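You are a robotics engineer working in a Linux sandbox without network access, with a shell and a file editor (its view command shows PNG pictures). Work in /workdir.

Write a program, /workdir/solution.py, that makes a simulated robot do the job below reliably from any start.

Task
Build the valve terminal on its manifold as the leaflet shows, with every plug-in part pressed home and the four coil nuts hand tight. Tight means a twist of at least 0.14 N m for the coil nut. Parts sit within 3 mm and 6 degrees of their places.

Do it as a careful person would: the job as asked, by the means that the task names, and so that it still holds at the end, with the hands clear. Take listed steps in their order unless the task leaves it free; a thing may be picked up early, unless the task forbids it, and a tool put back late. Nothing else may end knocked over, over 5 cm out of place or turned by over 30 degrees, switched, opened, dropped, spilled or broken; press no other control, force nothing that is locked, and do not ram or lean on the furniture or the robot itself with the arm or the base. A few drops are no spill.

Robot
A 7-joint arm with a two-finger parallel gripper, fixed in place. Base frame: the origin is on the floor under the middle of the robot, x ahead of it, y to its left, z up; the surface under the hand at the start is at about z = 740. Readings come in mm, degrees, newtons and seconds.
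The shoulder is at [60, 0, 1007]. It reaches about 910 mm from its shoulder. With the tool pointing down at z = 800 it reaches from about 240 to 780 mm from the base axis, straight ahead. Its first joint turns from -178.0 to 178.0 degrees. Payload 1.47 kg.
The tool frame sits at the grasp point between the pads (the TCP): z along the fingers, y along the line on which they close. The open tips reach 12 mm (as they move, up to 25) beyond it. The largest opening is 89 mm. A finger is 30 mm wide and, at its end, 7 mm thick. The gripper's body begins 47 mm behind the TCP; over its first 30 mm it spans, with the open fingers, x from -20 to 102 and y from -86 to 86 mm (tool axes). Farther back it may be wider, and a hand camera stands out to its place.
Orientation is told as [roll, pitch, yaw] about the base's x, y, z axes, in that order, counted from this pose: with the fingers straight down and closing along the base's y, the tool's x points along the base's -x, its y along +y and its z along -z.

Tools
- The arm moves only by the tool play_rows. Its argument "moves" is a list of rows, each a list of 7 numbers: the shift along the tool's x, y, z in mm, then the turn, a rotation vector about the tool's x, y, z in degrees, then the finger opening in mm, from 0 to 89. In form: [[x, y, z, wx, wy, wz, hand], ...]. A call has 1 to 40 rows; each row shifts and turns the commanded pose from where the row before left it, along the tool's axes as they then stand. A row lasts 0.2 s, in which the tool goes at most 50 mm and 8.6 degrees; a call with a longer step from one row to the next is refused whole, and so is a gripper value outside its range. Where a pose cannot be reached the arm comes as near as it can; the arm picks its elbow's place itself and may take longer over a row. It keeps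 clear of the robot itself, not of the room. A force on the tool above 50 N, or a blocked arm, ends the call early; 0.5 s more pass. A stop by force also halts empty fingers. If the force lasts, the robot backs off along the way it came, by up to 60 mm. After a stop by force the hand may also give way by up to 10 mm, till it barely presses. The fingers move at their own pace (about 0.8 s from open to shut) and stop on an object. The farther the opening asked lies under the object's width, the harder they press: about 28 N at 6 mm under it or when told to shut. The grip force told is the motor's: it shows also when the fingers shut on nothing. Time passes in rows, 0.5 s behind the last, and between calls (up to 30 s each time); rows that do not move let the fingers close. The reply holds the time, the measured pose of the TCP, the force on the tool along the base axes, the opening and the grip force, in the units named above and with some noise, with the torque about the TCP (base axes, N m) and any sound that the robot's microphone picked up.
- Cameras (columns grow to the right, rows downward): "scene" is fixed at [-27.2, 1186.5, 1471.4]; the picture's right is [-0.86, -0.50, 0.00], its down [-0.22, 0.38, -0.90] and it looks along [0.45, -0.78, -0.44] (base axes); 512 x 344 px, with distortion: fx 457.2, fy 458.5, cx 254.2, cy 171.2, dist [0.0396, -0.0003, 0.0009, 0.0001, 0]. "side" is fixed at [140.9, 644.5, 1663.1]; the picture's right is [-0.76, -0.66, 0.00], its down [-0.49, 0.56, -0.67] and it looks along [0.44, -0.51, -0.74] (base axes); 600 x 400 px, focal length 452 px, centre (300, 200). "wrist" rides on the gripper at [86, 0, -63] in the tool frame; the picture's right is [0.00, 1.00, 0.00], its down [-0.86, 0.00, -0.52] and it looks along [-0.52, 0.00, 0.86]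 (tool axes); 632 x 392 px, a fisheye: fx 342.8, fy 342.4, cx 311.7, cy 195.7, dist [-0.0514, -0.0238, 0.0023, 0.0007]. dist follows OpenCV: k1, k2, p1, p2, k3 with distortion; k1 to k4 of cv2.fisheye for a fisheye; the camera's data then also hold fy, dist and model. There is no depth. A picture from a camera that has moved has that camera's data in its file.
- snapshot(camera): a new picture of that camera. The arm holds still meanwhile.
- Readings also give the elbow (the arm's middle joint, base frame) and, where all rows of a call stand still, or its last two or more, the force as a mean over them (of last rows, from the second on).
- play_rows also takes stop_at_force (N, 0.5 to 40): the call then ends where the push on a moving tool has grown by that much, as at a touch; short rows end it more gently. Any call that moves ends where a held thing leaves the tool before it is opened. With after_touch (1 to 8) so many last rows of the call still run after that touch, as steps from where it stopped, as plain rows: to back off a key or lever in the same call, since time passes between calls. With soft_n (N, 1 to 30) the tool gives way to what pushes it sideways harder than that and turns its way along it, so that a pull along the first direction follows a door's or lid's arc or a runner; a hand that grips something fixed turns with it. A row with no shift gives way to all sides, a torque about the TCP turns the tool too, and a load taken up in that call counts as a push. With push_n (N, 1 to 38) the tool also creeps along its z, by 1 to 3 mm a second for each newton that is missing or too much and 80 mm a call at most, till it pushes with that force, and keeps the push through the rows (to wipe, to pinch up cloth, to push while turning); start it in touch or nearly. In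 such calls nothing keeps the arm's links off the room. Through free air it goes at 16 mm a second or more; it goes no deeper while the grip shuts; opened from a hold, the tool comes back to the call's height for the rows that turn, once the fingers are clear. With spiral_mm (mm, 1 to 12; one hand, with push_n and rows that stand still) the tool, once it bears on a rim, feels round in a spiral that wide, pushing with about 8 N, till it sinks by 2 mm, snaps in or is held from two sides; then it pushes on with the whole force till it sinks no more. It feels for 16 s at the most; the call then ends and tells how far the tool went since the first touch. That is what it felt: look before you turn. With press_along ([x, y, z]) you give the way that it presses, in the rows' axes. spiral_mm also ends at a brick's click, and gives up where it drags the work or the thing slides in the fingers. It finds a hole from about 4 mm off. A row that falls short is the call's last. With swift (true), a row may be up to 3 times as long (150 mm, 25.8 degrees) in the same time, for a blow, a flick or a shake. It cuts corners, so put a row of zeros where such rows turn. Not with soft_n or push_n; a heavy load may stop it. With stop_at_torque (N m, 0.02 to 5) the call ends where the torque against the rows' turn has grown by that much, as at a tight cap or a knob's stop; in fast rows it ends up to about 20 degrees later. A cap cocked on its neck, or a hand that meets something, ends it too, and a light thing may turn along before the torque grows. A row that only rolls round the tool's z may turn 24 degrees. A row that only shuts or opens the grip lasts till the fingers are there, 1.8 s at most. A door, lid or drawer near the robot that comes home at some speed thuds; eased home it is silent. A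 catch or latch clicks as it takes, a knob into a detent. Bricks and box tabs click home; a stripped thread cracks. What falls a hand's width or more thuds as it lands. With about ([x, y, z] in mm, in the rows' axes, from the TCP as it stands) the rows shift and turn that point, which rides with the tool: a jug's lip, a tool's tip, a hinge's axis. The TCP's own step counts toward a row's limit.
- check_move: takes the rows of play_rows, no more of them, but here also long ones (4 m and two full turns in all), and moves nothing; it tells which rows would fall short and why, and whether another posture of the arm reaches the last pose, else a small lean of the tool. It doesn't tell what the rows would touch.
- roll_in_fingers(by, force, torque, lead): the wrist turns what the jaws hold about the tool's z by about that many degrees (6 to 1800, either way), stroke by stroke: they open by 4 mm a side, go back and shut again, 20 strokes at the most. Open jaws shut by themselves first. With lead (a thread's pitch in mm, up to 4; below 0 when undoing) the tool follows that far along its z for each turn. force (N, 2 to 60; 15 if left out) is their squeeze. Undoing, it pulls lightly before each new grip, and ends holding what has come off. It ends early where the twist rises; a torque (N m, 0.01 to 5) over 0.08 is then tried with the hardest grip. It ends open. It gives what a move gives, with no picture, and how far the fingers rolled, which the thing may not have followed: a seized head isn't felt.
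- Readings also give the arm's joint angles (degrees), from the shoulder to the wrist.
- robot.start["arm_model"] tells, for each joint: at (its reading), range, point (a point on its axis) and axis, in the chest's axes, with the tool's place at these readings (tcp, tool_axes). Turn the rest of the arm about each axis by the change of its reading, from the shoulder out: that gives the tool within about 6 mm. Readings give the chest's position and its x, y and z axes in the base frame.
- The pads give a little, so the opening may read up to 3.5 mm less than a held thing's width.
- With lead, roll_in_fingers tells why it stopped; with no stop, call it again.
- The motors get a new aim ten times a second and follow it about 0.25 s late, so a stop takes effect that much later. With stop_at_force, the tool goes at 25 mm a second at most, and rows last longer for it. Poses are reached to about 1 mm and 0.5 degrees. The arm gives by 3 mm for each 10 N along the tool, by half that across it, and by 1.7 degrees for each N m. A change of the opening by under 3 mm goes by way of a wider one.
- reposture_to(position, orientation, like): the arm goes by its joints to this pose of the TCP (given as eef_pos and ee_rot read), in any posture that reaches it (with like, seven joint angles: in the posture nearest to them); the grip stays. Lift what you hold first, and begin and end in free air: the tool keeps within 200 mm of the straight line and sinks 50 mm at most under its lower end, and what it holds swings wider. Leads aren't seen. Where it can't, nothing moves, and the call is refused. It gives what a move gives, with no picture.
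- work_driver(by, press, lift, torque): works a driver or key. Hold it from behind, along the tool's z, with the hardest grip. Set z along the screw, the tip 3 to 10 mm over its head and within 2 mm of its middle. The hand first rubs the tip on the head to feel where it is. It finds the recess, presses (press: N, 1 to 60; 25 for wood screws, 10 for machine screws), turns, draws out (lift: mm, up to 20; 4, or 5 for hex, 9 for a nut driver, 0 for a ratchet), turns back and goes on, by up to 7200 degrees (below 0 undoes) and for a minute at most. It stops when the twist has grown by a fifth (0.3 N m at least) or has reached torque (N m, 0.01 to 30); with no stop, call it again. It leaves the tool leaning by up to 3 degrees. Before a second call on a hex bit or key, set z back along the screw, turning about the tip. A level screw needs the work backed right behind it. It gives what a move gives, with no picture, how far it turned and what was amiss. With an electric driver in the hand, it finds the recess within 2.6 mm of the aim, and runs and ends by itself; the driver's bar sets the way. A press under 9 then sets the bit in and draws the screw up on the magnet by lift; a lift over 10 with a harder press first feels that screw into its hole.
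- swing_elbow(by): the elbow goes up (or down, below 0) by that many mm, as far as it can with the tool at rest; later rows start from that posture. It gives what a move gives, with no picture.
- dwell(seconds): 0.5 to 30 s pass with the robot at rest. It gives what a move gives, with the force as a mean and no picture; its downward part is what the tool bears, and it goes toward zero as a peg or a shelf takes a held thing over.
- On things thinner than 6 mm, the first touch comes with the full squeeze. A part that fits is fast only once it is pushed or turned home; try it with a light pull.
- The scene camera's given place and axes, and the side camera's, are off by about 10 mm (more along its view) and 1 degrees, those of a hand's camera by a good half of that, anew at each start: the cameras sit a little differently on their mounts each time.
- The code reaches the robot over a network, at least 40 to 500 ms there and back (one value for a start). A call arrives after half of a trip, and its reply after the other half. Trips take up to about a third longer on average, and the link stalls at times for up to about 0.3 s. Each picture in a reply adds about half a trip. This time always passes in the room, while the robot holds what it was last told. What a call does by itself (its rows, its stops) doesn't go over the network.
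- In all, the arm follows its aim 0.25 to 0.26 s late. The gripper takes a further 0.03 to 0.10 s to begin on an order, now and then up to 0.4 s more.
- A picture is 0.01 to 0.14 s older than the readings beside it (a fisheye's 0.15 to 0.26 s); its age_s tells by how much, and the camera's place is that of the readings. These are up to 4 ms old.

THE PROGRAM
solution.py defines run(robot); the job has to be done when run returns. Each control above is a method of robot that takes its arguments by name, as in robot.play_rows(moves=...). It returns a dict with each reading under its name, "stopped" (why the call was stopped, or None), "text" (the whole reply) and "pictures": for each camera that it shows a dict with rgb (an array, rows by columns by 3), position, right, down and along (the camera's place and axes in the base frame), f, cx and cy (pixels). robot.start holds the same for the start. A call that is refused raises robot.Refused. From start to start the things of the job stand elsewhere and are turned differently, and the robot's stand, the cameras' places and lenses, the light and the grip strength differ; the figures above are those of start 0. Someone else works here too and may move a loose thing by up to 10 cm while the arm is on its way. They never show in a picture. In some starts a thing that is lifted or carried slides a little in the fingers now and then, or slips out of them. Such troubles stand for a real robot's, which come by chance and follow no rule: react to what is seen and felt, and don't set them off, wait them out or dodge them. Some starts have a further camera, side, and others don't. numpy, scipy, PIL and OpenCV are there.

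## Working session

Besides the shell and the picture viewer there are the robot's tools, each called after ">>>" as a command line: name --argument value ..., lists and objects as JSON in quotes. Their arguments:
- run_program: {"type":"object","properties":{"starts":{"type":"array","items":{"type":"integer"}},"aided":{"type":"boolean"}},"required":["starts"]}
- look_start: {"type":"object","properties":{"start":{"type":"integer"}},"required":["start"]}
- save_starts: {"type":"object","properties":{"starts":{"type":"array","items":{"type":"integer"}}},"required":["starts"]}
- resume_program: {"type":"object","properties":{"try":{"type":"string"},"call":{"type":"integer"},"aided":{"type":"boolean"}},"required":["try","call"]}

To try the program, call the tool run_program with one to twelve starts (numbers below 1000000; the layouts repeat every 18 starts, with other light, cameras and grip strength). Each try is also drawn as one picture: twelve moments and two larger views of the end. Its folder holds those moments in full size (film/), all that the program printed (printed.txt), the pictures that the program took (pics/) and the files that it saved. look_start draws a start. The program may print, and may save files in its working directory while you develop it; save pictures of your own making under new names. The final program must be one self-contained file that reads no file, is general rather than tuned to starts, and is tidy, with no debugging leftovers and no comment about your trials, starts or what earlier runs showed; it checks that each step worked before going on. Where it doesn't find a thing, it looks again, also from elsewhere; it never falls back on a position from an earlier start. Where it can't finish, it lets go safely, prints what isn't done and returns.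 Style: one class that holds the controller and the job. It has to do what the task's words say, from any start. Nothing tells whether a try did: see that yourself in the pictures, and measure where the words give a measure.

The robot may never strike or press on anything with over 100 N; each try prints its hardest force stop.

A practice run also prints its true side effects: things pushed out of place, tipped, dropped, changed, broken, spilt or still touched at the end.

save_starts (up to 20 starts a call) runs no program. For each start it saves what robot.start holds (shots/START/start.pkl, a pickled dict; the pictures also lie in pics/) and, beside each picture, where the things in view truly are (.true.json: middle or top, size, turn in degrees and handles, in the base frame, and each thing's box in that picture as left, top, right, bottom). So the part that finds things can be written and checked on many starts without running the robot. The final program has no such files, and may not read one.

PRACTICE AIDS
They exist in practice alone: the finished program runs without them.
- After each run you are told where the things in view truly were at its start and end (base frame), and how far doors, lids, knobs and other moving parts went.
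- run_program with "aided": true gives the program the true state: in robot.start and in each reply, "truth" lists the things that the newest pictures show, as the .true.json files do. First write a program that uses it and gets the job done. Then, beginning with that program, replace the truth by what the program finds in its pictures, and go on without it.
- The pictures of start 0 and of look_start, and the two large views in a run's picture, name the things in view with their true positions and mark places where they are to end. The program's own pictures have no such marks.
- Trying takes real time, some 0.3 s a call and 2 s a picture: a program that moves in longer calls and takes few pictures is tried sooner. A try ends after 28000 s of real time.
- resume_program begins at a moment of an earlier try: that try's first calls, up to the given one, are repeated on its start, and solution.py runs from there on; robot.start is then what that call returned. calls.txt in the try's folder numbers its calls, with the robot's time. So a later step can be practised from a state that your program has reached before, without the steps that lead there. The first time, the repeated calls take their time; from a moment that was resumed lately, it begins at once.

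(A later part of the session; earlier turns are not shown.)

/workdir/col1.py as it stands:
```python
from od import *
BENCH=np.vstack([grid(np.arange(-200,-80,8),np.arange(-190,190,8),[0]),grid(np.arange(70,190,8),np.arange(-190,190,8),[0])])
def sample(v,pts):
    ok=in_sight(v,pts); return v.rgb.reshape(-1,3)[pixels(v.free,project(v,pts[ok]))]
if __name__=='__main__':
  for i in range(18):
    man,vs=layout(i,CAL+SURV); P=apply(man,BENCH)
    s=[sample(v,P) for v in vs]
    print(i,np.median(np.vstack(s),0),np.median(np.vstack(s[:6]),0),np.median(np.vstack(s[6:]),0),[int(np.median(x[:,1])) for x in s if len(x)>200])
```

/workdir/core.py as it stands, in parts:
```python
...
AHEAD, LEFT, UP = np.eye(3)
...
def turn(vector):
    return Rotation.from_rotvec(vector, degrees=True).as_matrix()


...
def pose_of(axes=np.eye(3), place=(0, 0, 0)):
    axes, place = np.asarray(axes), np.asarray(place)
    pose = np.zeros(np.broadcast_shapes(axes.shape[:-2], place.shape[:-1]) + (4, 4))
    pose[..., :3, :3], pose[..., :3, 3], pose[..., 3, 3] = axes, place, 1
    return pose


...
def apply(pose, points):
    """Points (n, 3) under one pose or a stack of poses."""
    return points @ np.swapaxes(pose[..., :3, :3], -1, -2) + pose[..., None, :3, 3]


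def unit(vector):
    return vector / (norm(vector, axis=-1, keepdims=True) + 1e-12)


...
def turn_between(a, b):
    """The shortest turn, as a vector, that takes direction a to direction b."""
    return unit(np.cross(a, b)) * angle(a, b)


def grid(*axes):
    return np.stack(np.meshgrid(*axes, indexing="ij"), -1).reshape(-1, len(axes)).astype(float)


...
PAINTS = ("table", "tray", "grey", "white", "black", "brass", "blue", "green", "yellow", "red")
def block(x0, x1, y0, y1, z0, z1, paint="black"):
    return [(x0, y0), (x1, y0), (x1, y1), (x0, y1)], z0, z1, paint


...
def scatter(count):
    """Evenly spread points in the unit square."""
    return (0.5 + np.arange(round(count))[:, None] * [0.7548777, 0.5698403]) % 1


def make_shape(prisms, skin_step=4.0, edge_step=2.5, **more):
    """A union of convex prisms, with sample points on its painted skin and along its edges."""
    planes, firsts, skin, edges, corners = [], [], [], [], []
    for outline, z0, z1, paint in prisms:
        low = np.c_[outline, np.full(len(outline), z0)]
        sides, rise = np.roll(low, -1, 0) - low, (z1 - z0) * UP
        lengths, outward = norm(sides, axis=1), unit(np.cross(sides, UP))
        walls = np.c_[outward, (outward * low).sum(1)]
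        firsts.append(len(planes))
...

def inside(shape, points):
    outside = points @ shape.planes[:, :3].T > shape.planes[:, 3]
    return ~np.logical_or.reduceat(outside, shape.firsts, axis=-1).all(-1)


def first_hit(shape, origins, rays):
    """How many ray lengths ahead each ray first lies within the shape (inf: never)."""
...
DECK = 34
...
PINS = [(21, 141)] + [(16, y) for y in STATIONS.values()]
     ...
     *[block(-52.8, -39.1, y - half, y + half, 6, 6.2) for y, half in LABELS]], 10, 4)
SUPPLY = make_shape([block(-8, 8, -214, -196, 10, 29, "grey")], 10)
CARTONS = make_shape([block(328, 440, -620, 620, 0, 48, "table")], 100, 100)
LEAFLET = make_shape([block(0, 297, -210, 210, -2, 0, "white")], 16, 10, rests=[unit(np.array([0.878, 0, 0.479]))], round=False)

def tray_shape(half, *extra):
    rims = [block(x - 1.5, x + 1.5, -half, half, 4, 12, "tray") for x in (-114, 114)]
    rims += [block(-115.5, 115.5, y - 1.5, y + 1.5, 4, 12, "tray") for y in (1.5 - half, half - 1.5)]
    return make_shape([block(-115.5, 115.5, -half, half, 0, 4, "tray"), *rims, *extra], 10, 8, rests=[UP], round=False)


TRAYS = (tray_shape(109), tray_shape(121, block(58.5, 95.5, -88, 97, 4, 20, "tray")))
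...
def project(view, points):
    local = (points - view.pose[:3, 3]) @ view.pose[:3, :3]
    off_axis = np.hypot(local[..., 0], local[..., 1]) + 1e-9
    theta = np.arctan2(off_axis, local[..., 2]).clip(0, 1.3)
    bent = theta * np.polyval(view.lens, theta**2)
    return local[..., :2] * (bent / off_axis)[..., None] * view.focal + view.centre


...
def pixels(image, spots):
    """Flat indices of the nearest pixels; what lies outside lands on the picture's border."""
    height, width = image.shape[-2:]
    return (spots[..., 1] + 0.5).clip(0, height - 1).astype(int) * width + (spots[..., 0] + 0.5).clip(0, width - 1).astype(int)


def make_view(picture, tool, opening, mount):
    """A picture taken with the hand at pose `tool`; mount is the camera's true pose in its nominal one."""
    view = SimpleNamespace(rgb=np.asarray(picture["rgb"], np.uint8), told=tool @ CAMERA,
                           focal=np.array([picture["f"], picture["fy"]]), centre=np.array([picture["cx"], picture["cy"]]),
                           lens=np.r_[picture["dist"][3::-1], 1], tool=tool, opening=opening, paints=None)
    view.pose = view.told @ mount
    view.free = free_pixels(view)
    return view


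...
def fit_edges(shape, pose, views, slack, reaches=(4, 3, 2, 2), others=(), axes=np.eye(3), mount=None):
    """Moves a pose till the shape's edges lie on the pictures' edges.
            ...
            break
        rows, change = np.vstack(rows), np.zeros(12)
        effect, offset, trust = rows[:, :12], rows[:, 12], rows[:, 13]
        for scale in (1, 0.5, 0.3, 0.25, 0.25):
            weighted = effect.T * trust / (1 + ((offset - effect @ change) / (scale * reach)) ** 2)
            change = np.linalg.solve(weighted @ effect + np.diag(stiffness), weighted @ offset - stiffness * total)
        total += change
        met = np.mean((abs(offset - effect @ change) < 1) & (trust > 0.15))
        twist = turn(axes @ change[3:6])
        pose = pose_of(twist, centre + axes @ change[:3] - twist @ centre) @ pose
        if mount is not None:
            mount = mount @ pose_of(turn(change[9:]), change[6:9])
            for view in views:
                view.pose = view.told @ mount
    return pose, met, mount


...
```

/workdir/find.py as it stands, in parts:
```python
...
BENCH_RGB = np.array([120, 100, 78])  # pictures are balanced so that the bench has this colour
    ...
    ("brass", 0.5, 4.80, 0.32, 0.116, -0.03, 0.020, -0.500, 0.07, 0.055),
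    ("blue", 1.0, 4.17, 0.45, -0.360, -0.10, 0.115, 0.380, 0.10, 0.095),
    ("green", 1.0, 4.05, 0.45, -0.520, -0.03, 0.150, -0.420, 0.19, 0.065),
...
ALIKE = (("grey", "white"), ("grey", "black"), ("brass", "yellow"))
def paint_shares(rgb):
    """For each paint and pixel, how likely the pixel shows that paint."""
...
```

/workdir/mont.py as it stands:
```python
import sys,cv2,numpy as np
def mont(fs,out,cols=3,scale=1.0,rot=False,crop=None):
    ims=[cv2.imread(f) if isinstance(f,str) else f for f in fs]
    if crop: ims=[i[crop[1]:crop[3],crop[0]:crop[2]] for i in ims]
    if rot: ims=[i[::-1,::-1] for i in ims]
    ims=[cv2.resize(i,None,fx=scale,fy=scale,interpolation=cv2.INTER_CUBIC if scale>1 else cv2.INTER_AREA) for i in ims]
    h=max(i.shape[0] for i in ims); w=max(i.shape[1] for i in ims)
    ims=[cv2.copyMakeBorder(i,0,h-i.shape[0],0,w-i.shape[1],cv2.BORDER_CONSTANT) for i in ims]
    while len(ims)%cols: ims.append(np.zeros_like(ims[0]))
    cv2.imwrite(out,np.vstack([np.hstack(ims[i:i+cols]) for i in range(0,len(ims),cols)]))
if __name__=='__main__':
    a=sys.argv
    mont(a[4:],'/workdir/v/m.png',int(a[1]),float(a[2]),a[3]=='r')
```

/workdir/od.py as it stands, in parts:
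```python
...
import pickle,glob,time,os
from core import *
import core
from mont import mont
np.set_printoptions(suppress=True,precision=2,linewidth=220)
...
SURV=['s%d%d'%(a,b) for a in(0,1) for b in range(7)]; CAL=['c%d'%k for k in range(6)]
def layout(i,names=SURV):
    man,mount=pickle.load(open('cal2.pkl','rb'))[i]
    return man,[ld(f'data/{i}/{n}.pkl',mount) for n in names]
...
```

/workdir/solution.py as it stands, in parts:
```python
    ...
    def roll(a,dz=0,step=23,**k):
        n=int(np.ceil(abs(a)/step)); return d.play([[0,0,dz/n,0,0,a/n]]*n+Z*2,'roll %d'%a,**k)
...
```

View /workdir/v/m.png

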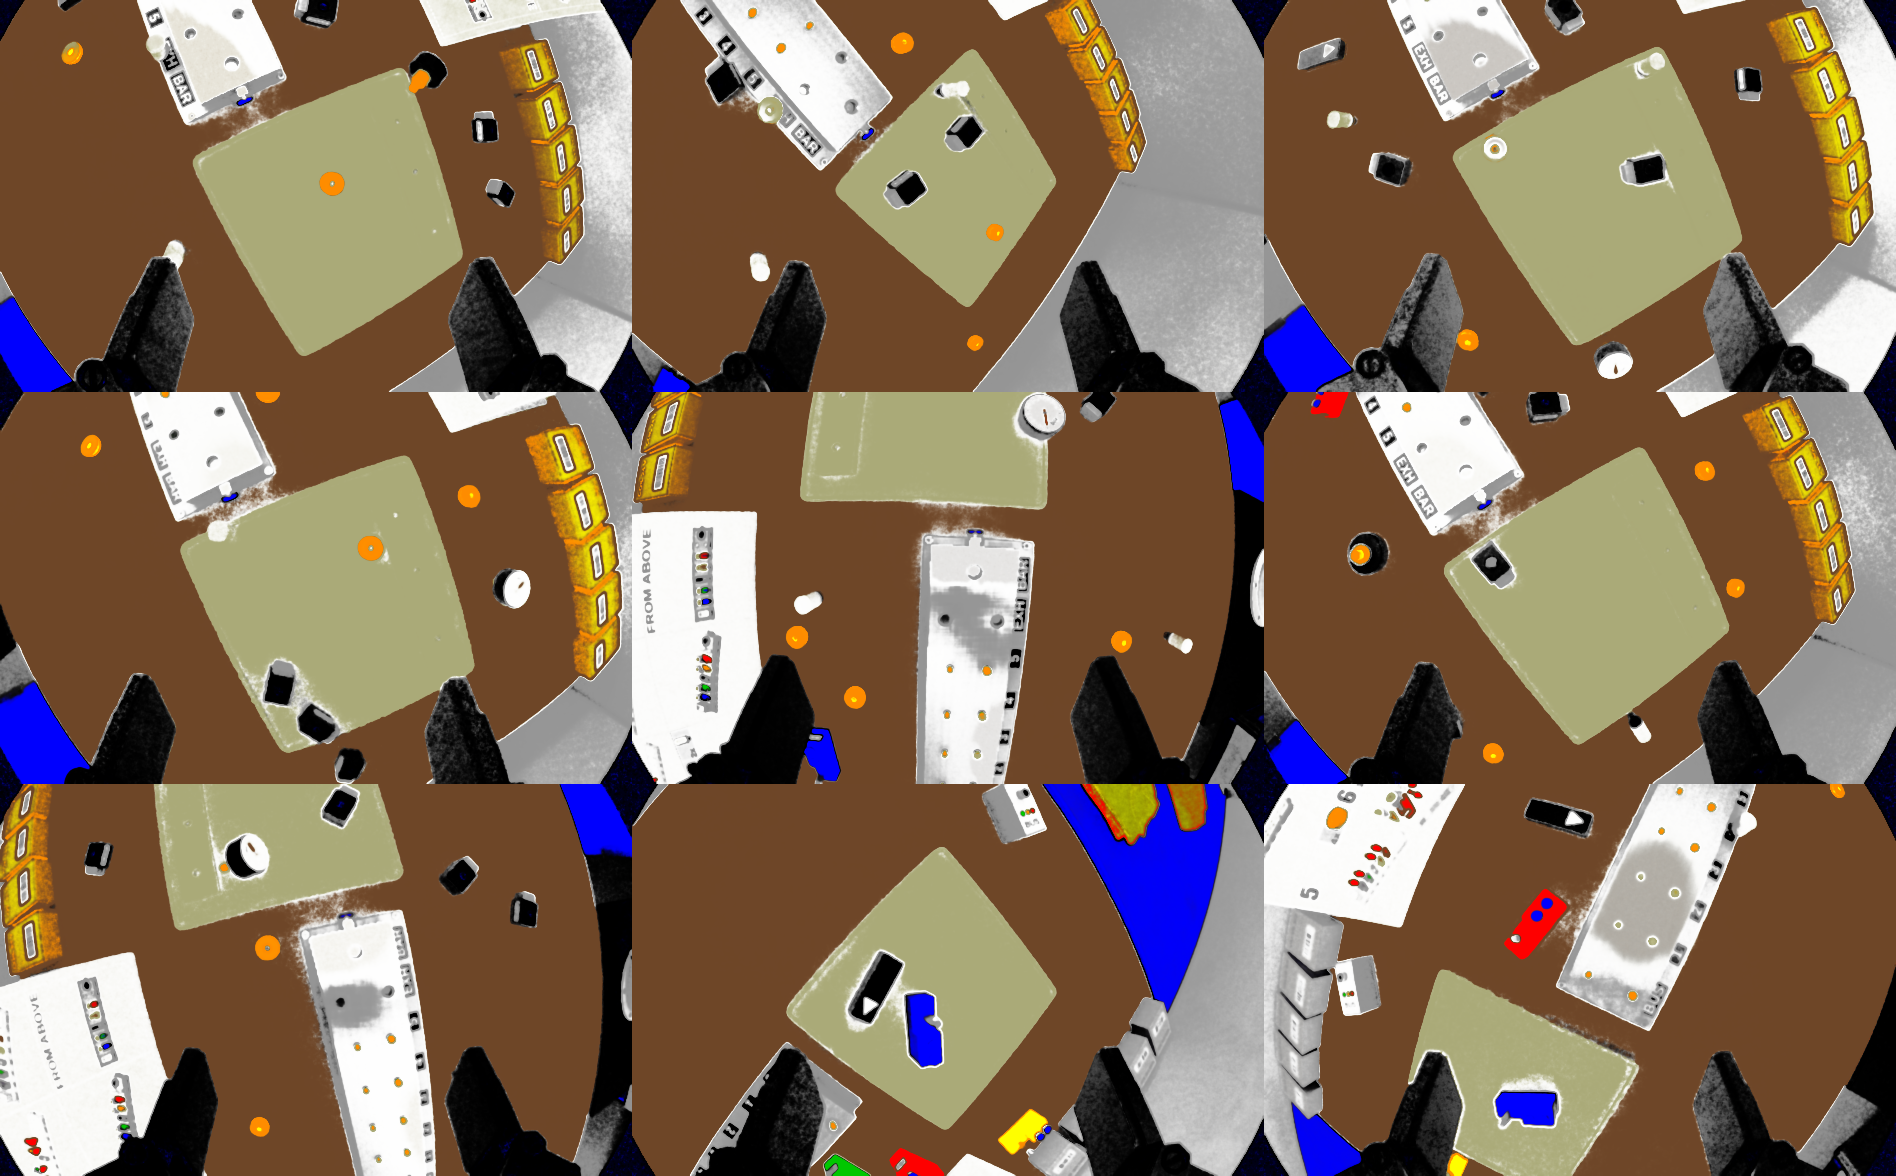

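```bash
cd /workdir; export OMP_NUM_THREADS=1; python3 - <<'E'
s=open('find.py').read()
s=s.replace('''    ("blue", 1.0''','''    ("brass", 0.1, 5.40, 0.20, 0.060, -0.20, 0.040, -0.330, 0.30, 0.080),
    ("blue", 1.0''')
s+='''

def rate_paints(view, balance, clutter):
    """Rates each pixel for each paint, from -40 (another paint) to 60 (this one); 0 tells nothing.

    clutter: (thing, paints) pairs; where the thing shows, these paints are no sign of a part.
    """
    shares = paint_shares(cv2.GaussianBlur(view.rgb * balance, (3, 3), 0.6))
    rates = 100 * shares - 40
    for pair in ALIKE:
        for own, other in itertools.permutations(map(PAINTS.index, pair)):
            rates[own] += 45 * shares[other]
    view.rates = (rates * (view.free & (view.rgb.max(-1) < 250))).astype(np.int8)
    rays = rays_of(view, grid(np.arange(1, view.free.shape[0], 3), np.arange(1, view.free.shape[1], 3))[:, ::-1])
    for thing, paints in clutter:
        back = inv(thing.pose)
        shown = first_hit(thing.shape, apply(back, view.pose[:3, 3]), rays @ back[:3, :3].T) < np.inf
        shown = cv2.resize(np.uint8(shown).reshape((view.free.shape[0] + 1) // 3, -1), view.free.shape[::-1])
        shown = cv2.dilate(shown, np.ones((5, 5))) > 0
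        for paint in map(PAINTS.index, paints):
            view.rates[paint][shown] = view.rates[paint][shown].clip(None, 0)


def rays_of(view, spots):
    flat = (spots - view.centre) / view.focal
    angles = np.linspace(0, 1.3, 80)
    theta = np.interp(norm(flat, axis=1), angles * np.polyval(view.lens, angles**2), angles)
    return np.c_[unit(flat) * np.sin(theta)[:, None], np.cos(theta)] @ view.pose[:3, :3].T


def paint_score(shape, poses, views, every=1):
    """How well the pictures show the shape's paints at each pose: rates summed over the area in sight."""
    skin, normals, paints = shape.skin[::every], shape.normals[::every], shape.paints[::every]
    points, score = apply(poses, skin), 0
    for view in views:
        sight = np.einsum("mji,mj->mi", poses[:, :3, :3], view.pose[:3, 3] - poses[:, :3, 3])
        facing = (sight @ normals.T - (skin * normals).sum(1)).clip(0) / norm(sight - shape.middle, axis=1)[:, None]
        score = score + (facing * view.rates.reshape(len(PAINTS), -1)[paints, pixels(view.free, project(view, points))]).sum(1)
    return score * shape.spot_area * every / 100 / max(len(views), 1)


def agreement(thing, views):
    """The mean rate, from -40 to 60, of the skin that the pictures show, and the share of it that they show."""
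    points, normals = apply(thing.pose, thing.shape.skin), thing.shape.normals @ thing.pose[:3, :3].T
    total = shown = whole = 1e-9
    for view in views:
        facing = (unit(view.pose[:3, 3] - points) * normals).sum(1).clip(0)
        rates = view.rates.reshape(len(PAINTS), -1)[thing.shape.paints, pixels(view.free, project(view, points))]
        total, shown, whole = total + facing @ rates, shown + facing @ (rates != 0), whole + facing.sum()
    return total / shown, shown / whole


def climb(shape, pose, views, spread, rounds=8, axes=np.eye(3), every=1):
    """Improves a pose's paint score by trying ever smaller shifts along and turns about the given axes."""
    steps = np.random.default_rng(0).normal(size=(rounds, 18, 6)) * spread
    for shrink, half in zip(np.geomspace(1, 0.2, rounds), steps):
        tries = np.r_[half, -half] * shrink
        order = np.argsort(-paint_score(shape, nudged(shape, pose, tries, axes), views, every))
        pose = nudged(shape, pose, np.array([0.4, 0.27, 0.18, 0.1, 0.05]) @ tries[order[:5]], axes)
    return pose


def nudged(shape, pose, steps, axes):
    """The pose shifted along the axes and turned about them, through the shape's middle."""
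    centre, twist = apply(pose, shape.middle)[0], turn(steps[..., 3:] @ axes.T)
    return pose_of(twist, centre + steps[..., :3] @ axes.T - twist @ centre) @ pose


def resting(shape, axes, place):
    """The pose with these axes whose middle is over the place and whose lowest point is at its height."""
    lowest = (axes[..., 2, :] @ shape.corners.T).min(-1)
    return pose_of(axes, place - (axes @ shape.middle) * (1, 1, 0) - lowest[..., None] * UP)


def lying_axes(shape):
    """The ways in which a part can lie on a level surface."""
    ways = []
    for up in shape.rests:
        yaws = np.arange(0, 1 if shape.round and abs(up[2]) > 0.99 else 360, 20)
        ways += list(turn(yaws[:, None] * UP) @ turn(turn_between(up + 1e-6 * LEFT, UP)))
    return np.array(ways)
'''
open('find.py','w').write(s)
s=open('core.py').read()
s=s.replace('''        twist = turn(axes @ change[3:6])
        pose = pose_of(twist, centre + axes @ change[:3] - twist @ centre) @ pose
''','''        pose = nudged(shape, pose, change[:6], axes)
''').replace("opening=opening, paints=None)","opening=opening)")
s=s.replace('''SUPPLY = make_shape([block(-8, 8, -214, -196, 10, 29, "grey")], 10)
CARTONS = make_shape([block(328, 440, -620, 620, 0, 48, "table")], 100, 100)
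''','''MANIFOLD_OUTLINE = make_shape([block(-36, 36, -196, 161, 0, DECK), block(-56, 45, -199, 171, 0, 6), block(-8, 8, -215, -196, 0, 29)], 99, 99)
PIN_ROWS = make_shape([block(side * x - 5, side * x + 5, y - 5, y + 5, DECK, DECK + 7) for x, y in PINS for side in (-1, 1)], 99, 99)
CARTONS = make_shape([block(328, 440, -620, 620, 0, 48)], 99, 99)
BEYOND_BENCH = make_shape([block(-9000, 9000, *sides, -1, 0) for sides in ((-9000, -590), (580, 9000))]
                          + [block(*sides, -9000, 9000, -1, 0) for sides in ((-9000, -335), (400, 9000))], 9000, 9000)
''')
open('core.py','w').write(s)
s=open('od.py').read()
s=s.replace("from core import *\nimport core\n","exec(open('/workdir/core.py').read()+open('/workdir/find.py').read())\n")
open('od.py','w').write(s)
E
cat > t4.py <<'E'
from od import *
import sys
from col1 import BENCH,sample
T=lambda shape,pose,kind='':SimpleNamespace(shape=shape,pose=pose,kind=kind)
out={}
for i in range(18):
    man,vs=layout(i,CAL+SURV); P=apply(man,BENCH); gain=np.float32(BENCH_RGB/np.median(np.vstack([sample(v,P) for v in vs[:6]]),0)); vs=vs[6:]
    t=time.time()
    cl=[(T(MANIFOLD_OUTLINE,man),('grey','white','black','tray')),(T(PIN_ROWS,man),('brass','yellow')),(T(BEYOND_BENCH,man),PAINTS)]
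    for v in vs: rate_paints(v,gain,cl[:2])
    t1=time.time(); r=[]; th=[]
    for shape,p0,ax in ((LEAFLET,(237,-16,0),turn(-61.4*LEFT)),(TRAYS[0],(52,315,0),np.eye(3)),(TRAYS[1],(52,-357,0),np.eye(3))):
        pose=man@pose_of(ax,p0)
        pose=climb(shape,pose,vs,(30,30,0,0,0,8),12,every=3); a=(inv(man)@pose)[:2,3]
        pose,met,_=fit_edges(shape,pose,vs,(10,10,.01,.01,.01,3),(6,4,3,2)); q=inv(man)@pose; th.append(T(shape,pose))
        r+=[a.round(),q[:2,3].round(1),round(np.degrees(np.arctan2(-q[0,1],q[1,1])),1),round(met,2),np.round(agreement(th[-1],vs)[0]),'|']
    print(i,*r,round(t1-t,1),round(time.time()-t1,1)); out[i]=gain,[x.pose for x in th]
pickle.dump(out,open('fix.pkl','wb'))
E
python3 t4.py
```

```text
Traceback (most recent call last):
  File "/workdir/t4.py", line 1, in <module>
    from od import *
  File "/workdir/od.py", line 3, in <module>
    exec(open('/workdir/core.py').read()+open('/workdir/find.py').read())
    ~~~~^^^^^^^^^^^^^^^^^^^^^^^^^^^^^^^^^^^^^^^^^^^^^^^^^^^^^^^^^^^^^^^^^
  File "<string>", line 197, in <module>
  File "<string>", line 112, in make_shape
IndexError: too many indices for array: array is 1-dimensional, but 2 were indexed
```

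```bash
cd /workdir; export OMP_NUM_THREADS=1; python3 - <<'E'
s=open('core.py').read()
a=s.index('def make_shape('); b=s.index('def inside(')
s=s[:a]+'''def make_solid(prisms):
    """A union of convex prisms, each given by its bounding planes."""
    planes, firsts, corners = [], [], []
    for outline, z0, z1, _ in prisms:
        low = np.c_[outline, np.full(len(outline), z0)]
        outward = unit(np.cross(np.roll(low, -1, 0) - low, UP))
        firsts.append(len(planes))
        planes += [*np.c_[outward, (outward * low).sum(1)], (0, 0, 1, z1), (0, 0, -1, -z0)]
        corners += [*low, *(low + (z1 - z0) * UP)]
    corners = np.array(corners)
    middle = (corners.min(0) + corners.max(0)) / 2
    return SimpleNamespace(planes=np.array(planes), firsts=np.array(firsts), corners=corners, middle=middle,
                           radius=norm(corners - middle, axis=1).max())


def make_shape(prisms, skin_step=4.0, edge_step=2.5, **more):
    """A solid with sample points on its painted skin and along its edges."""
    shape, skin, edges = SimpleNamespace(**vars(make_solid(prisms)), spot_area=skin_step**2, **more), [], []
    for outline, z0, z1, paint in prisms:
        low = np.c_[outline, np.full(len(outline), z0)]
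        sides, rise = np.roll(low, -1, 0) - low, (z1 - z0) * UP
        lengths, outward = norm(sides, axis=1), unit(np.cross(sides, UP))
        for along, high in scatter(lengths.sum() * (z1 - z0) / skin_step**2):
            at = np.interp(along * lengths.sum(), np.r_[0, lengths.cumsum()], np.arange(len(low) + 1))
            i = int(at)
            skin.append((*(low[i] + sides[i] * (at - i) + rise * high), *outward[i], PAINTS.index(paint)))
        size = np.ptp(low, axis=0)[:2]
        for spot in low.min(0)[:2] + scatter(size.prod() / skin_step**2) * size:
            if (outward[:, :2] @ spot < (outward * low).sum(1)).all():
                skin += [(*spot, z, 0, 0, side, PAINTS.index(paint)) for z, side in ((z0, -1), (z1, 1))]
        for i, corner in enumerate(low):
            lines = [(corner + rise, sides[i], outward[i], UP, 0)]
            if z1 - z0 > 0.5:
                lines += [(corner, sides[i], outward[i], -UP, 0), (corner, rise, outward[i - 1], outward[i], len(low) > 4)]
            for start, run, a, b, smooth in lines:
                count = max(1, round(norm(run) / edge_step))
                edges += [(*(start + run * (k + 0.5) / count), *unit(run), *a, *b, smooth) for k in range(count)]
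    skin, edges = np.array(skin), np.array(edges)
    skin = skin[~inside(shape, skin[:, :3] + 0.05 * skin[:, 3:6])]
    shape.skin, shape.normals, shape.paints = skin[:, :3], skin[:, 3:6], skin[:, 6].astype(int)
    at, a, b = edges[:, :3], 0.05 * edges[:, 6:9], 0.05 * edges[:, 9:12]
    past_a, past_b, beyond = inside(shape, at + a - b), inside(shape, at + b - a), inside(shape, at + a + b)
    shape.edges = edges[(~past_a & ~past_b) | ((past_a ^ past_b) & beyond)]
    return shape


'''+s[b:]
for n in ('MANIFOLD_OUTLINE','PIN_ROWS','CARTONS','BEYOND_BENCH'): s=s.replace(n+' = make_shape(',n+' = make_solid(')
s=s.replace(', 99, 99)',')').replace(', 9000, 9000)\n',')\n')
s=s.replace('''16, 10, rests=[unit(np.array([0.878, 0, 0.479]))], round=False)''','16, 10)').replace('10, 8, rests=[UP], round=False)','10, 8)')
open('core.py','w').write(s)
E
python3 t4.py
```

```text
0 [242.  -4.] [238.4  -6.2] -0.2 0.72 45.0 | [ 52. 316.] [ 50.1 315.9] 0.1 0.65 51.0 | [  48. -355.] [  50.7 -354.9] -0.0 0.66 55.0 | 1.2 0.6
1 [224. -16.] [227.2 -15.3] 2.6 0.75 49.0 | [ 34. 302.] [ 35.1 304.2] 1.3 0.71 46.0 | [  56. -357.] [  50.9 -355.7] 0.1 0.65 49.0 | 1.1 0.6
2 [237.  -5.] [235.1  -8.3] -2.1 0.7 48.0 | [  2. 339.] [  4.5 335.1] -9.5 0.69 50.0 | [  51. -364.] [  50.8 -357.2] 0.0 0.6 43.0 | 1.1 0.5
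3 [250.  -4.] [244.9  -8.8] 1.7 0.68 47.0 | [-16. 344.] [-16.7 340.2] -4.9 0.62 55.0 | [  51. -358.] [  50.2 -355.2] -0.1 0.62 56.0 | 1.2 0.5
4 [232.   2.] [232.    3.6] 4.8 0.6 47.0 | [ 52. 314.] [ 50.6 314.9] 0.1 0.66 49.0 | [  62. -348.] [  58.4 -343.3] 1.8 0.71 49.0 | 1.2 0.6
5 [234.  -6.] [232.3  -8. ] -0.2 0.69 45.0 | [ 51. 314.] [ 49.7 315.2] 0.1 0.7 48.0 | [  47. -354.] [  50.8 -355.1] -0.2 0.64 53.0 | 1.0 0.6
6 [234.  11.] [231.9  12.6] -3.4 0.59 46.0 | [ 51. 314.] [ 50.3 315.2] 0.1 0.62 58.0 | [  48. -355.] [  50.2 -355.1] -0.2 0.65 52.0 | 1.0 0.5
7 [208.  -1.] [211.3   0.2] 3.7 0.68 48.0 | [ 49. 319.] [ 50.  315.7] 0.1 0.72 54.0 | [  53. -357.] [  50.5 -355.2] -0.1 0.65 50.0 | 1.1 0.5
8 [247.   8.] [241.3   4.1] -2.6 0.73 48.0 | [ 49. 315.] [ 50.  315.1] 0.1 0.64 43.0 | [  49. -361.] [  50.8 -355.5] -0.1 0.68 54.0 | 1.1 0.6
9 [237.  -8.] [235.7 -12.1] 5.3 0.62 50.0 | [ 50. 313.] [ 50.  315.5] 0.1 0.69 57.0 | [  46. -359.] [  50.4 -355.5] -0.2 0.66 51.0 | 1.0 0.5
10 [224.  -2.] [226.4  -1.7] -1.0 0.57 44.0 | [ -0. 336.] [ -1.  332.7] 4.2 0.65 44.0 | [  48. -356.] [  51.  -355.1] -0.1 0.63 38.0 | 1.0 0.5
11 [206.  -5.] [207.1  -9.2] 2.5 0.72 49.0 | [ 53. 313.] [ 50.2 315. ] 0.1 0.67 39.0 | [  50. -355.] [  50.2 -354.3] -0.1 0.64 49.0 | 0.9 0.5
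12 [234.  -4.] [233.7  -5.9] 1.6 0.65 49.0 | [ 51. 312.] [ 50.  314.9] 0.1 0.68 50.0 | [  51. -358.] [  50.6 -355.2] -0.0 0.69 53.0 | 1.0 0.5
13 [224.  -3.] [221.3  -5. ] 2.8 0.64 50.0 | [ 48. 320.] [ 50.2 315.8] 0.1 0.59 52.0 | [  53. -352.] [  50.1 -350.9] -1.6 0.59 50.0 | 1.0 0.6
14 [221.   5.] [224.8   3.7] 0.4 0.68 49.0 | [ 57. 309.] [ 54.4 310.2] -1.2 0.62 45.0 | [  46. -358.] [  50.7 -355.1] -0.1 0.67 49.0 | 1.1 0.5
15 [219.  -4.] [217.3 -12.7] 4.7 0.35 48.0 | [ 52. 313.] [ 50.2 314.9] -0.0 0.62 53.0 | [  50. -354.] [  50.3 -354.9] -0.1 0.58 49.0 | 1.0 0.5
16 [243.  -0.] [243.2  -1.7] 1.6 0.65 48.0 | [ 49. 315.] [ 50. 315.] 0.0 0.63 45.0 | [  52. -356.] [  50.6 -355.1] -0.1 0.64 50.0 | 1.0 0.5
17 [234.  -9.] [235.3 -11.5] -0.8 0.68 51.0 | [ 49. 320.] [ 50.4 315.8] 0.0 0.66 46.0 | [  50. -356.] [  50.3 -355.2] -0.2 0.64 41.0 | 1.0 0.5
```

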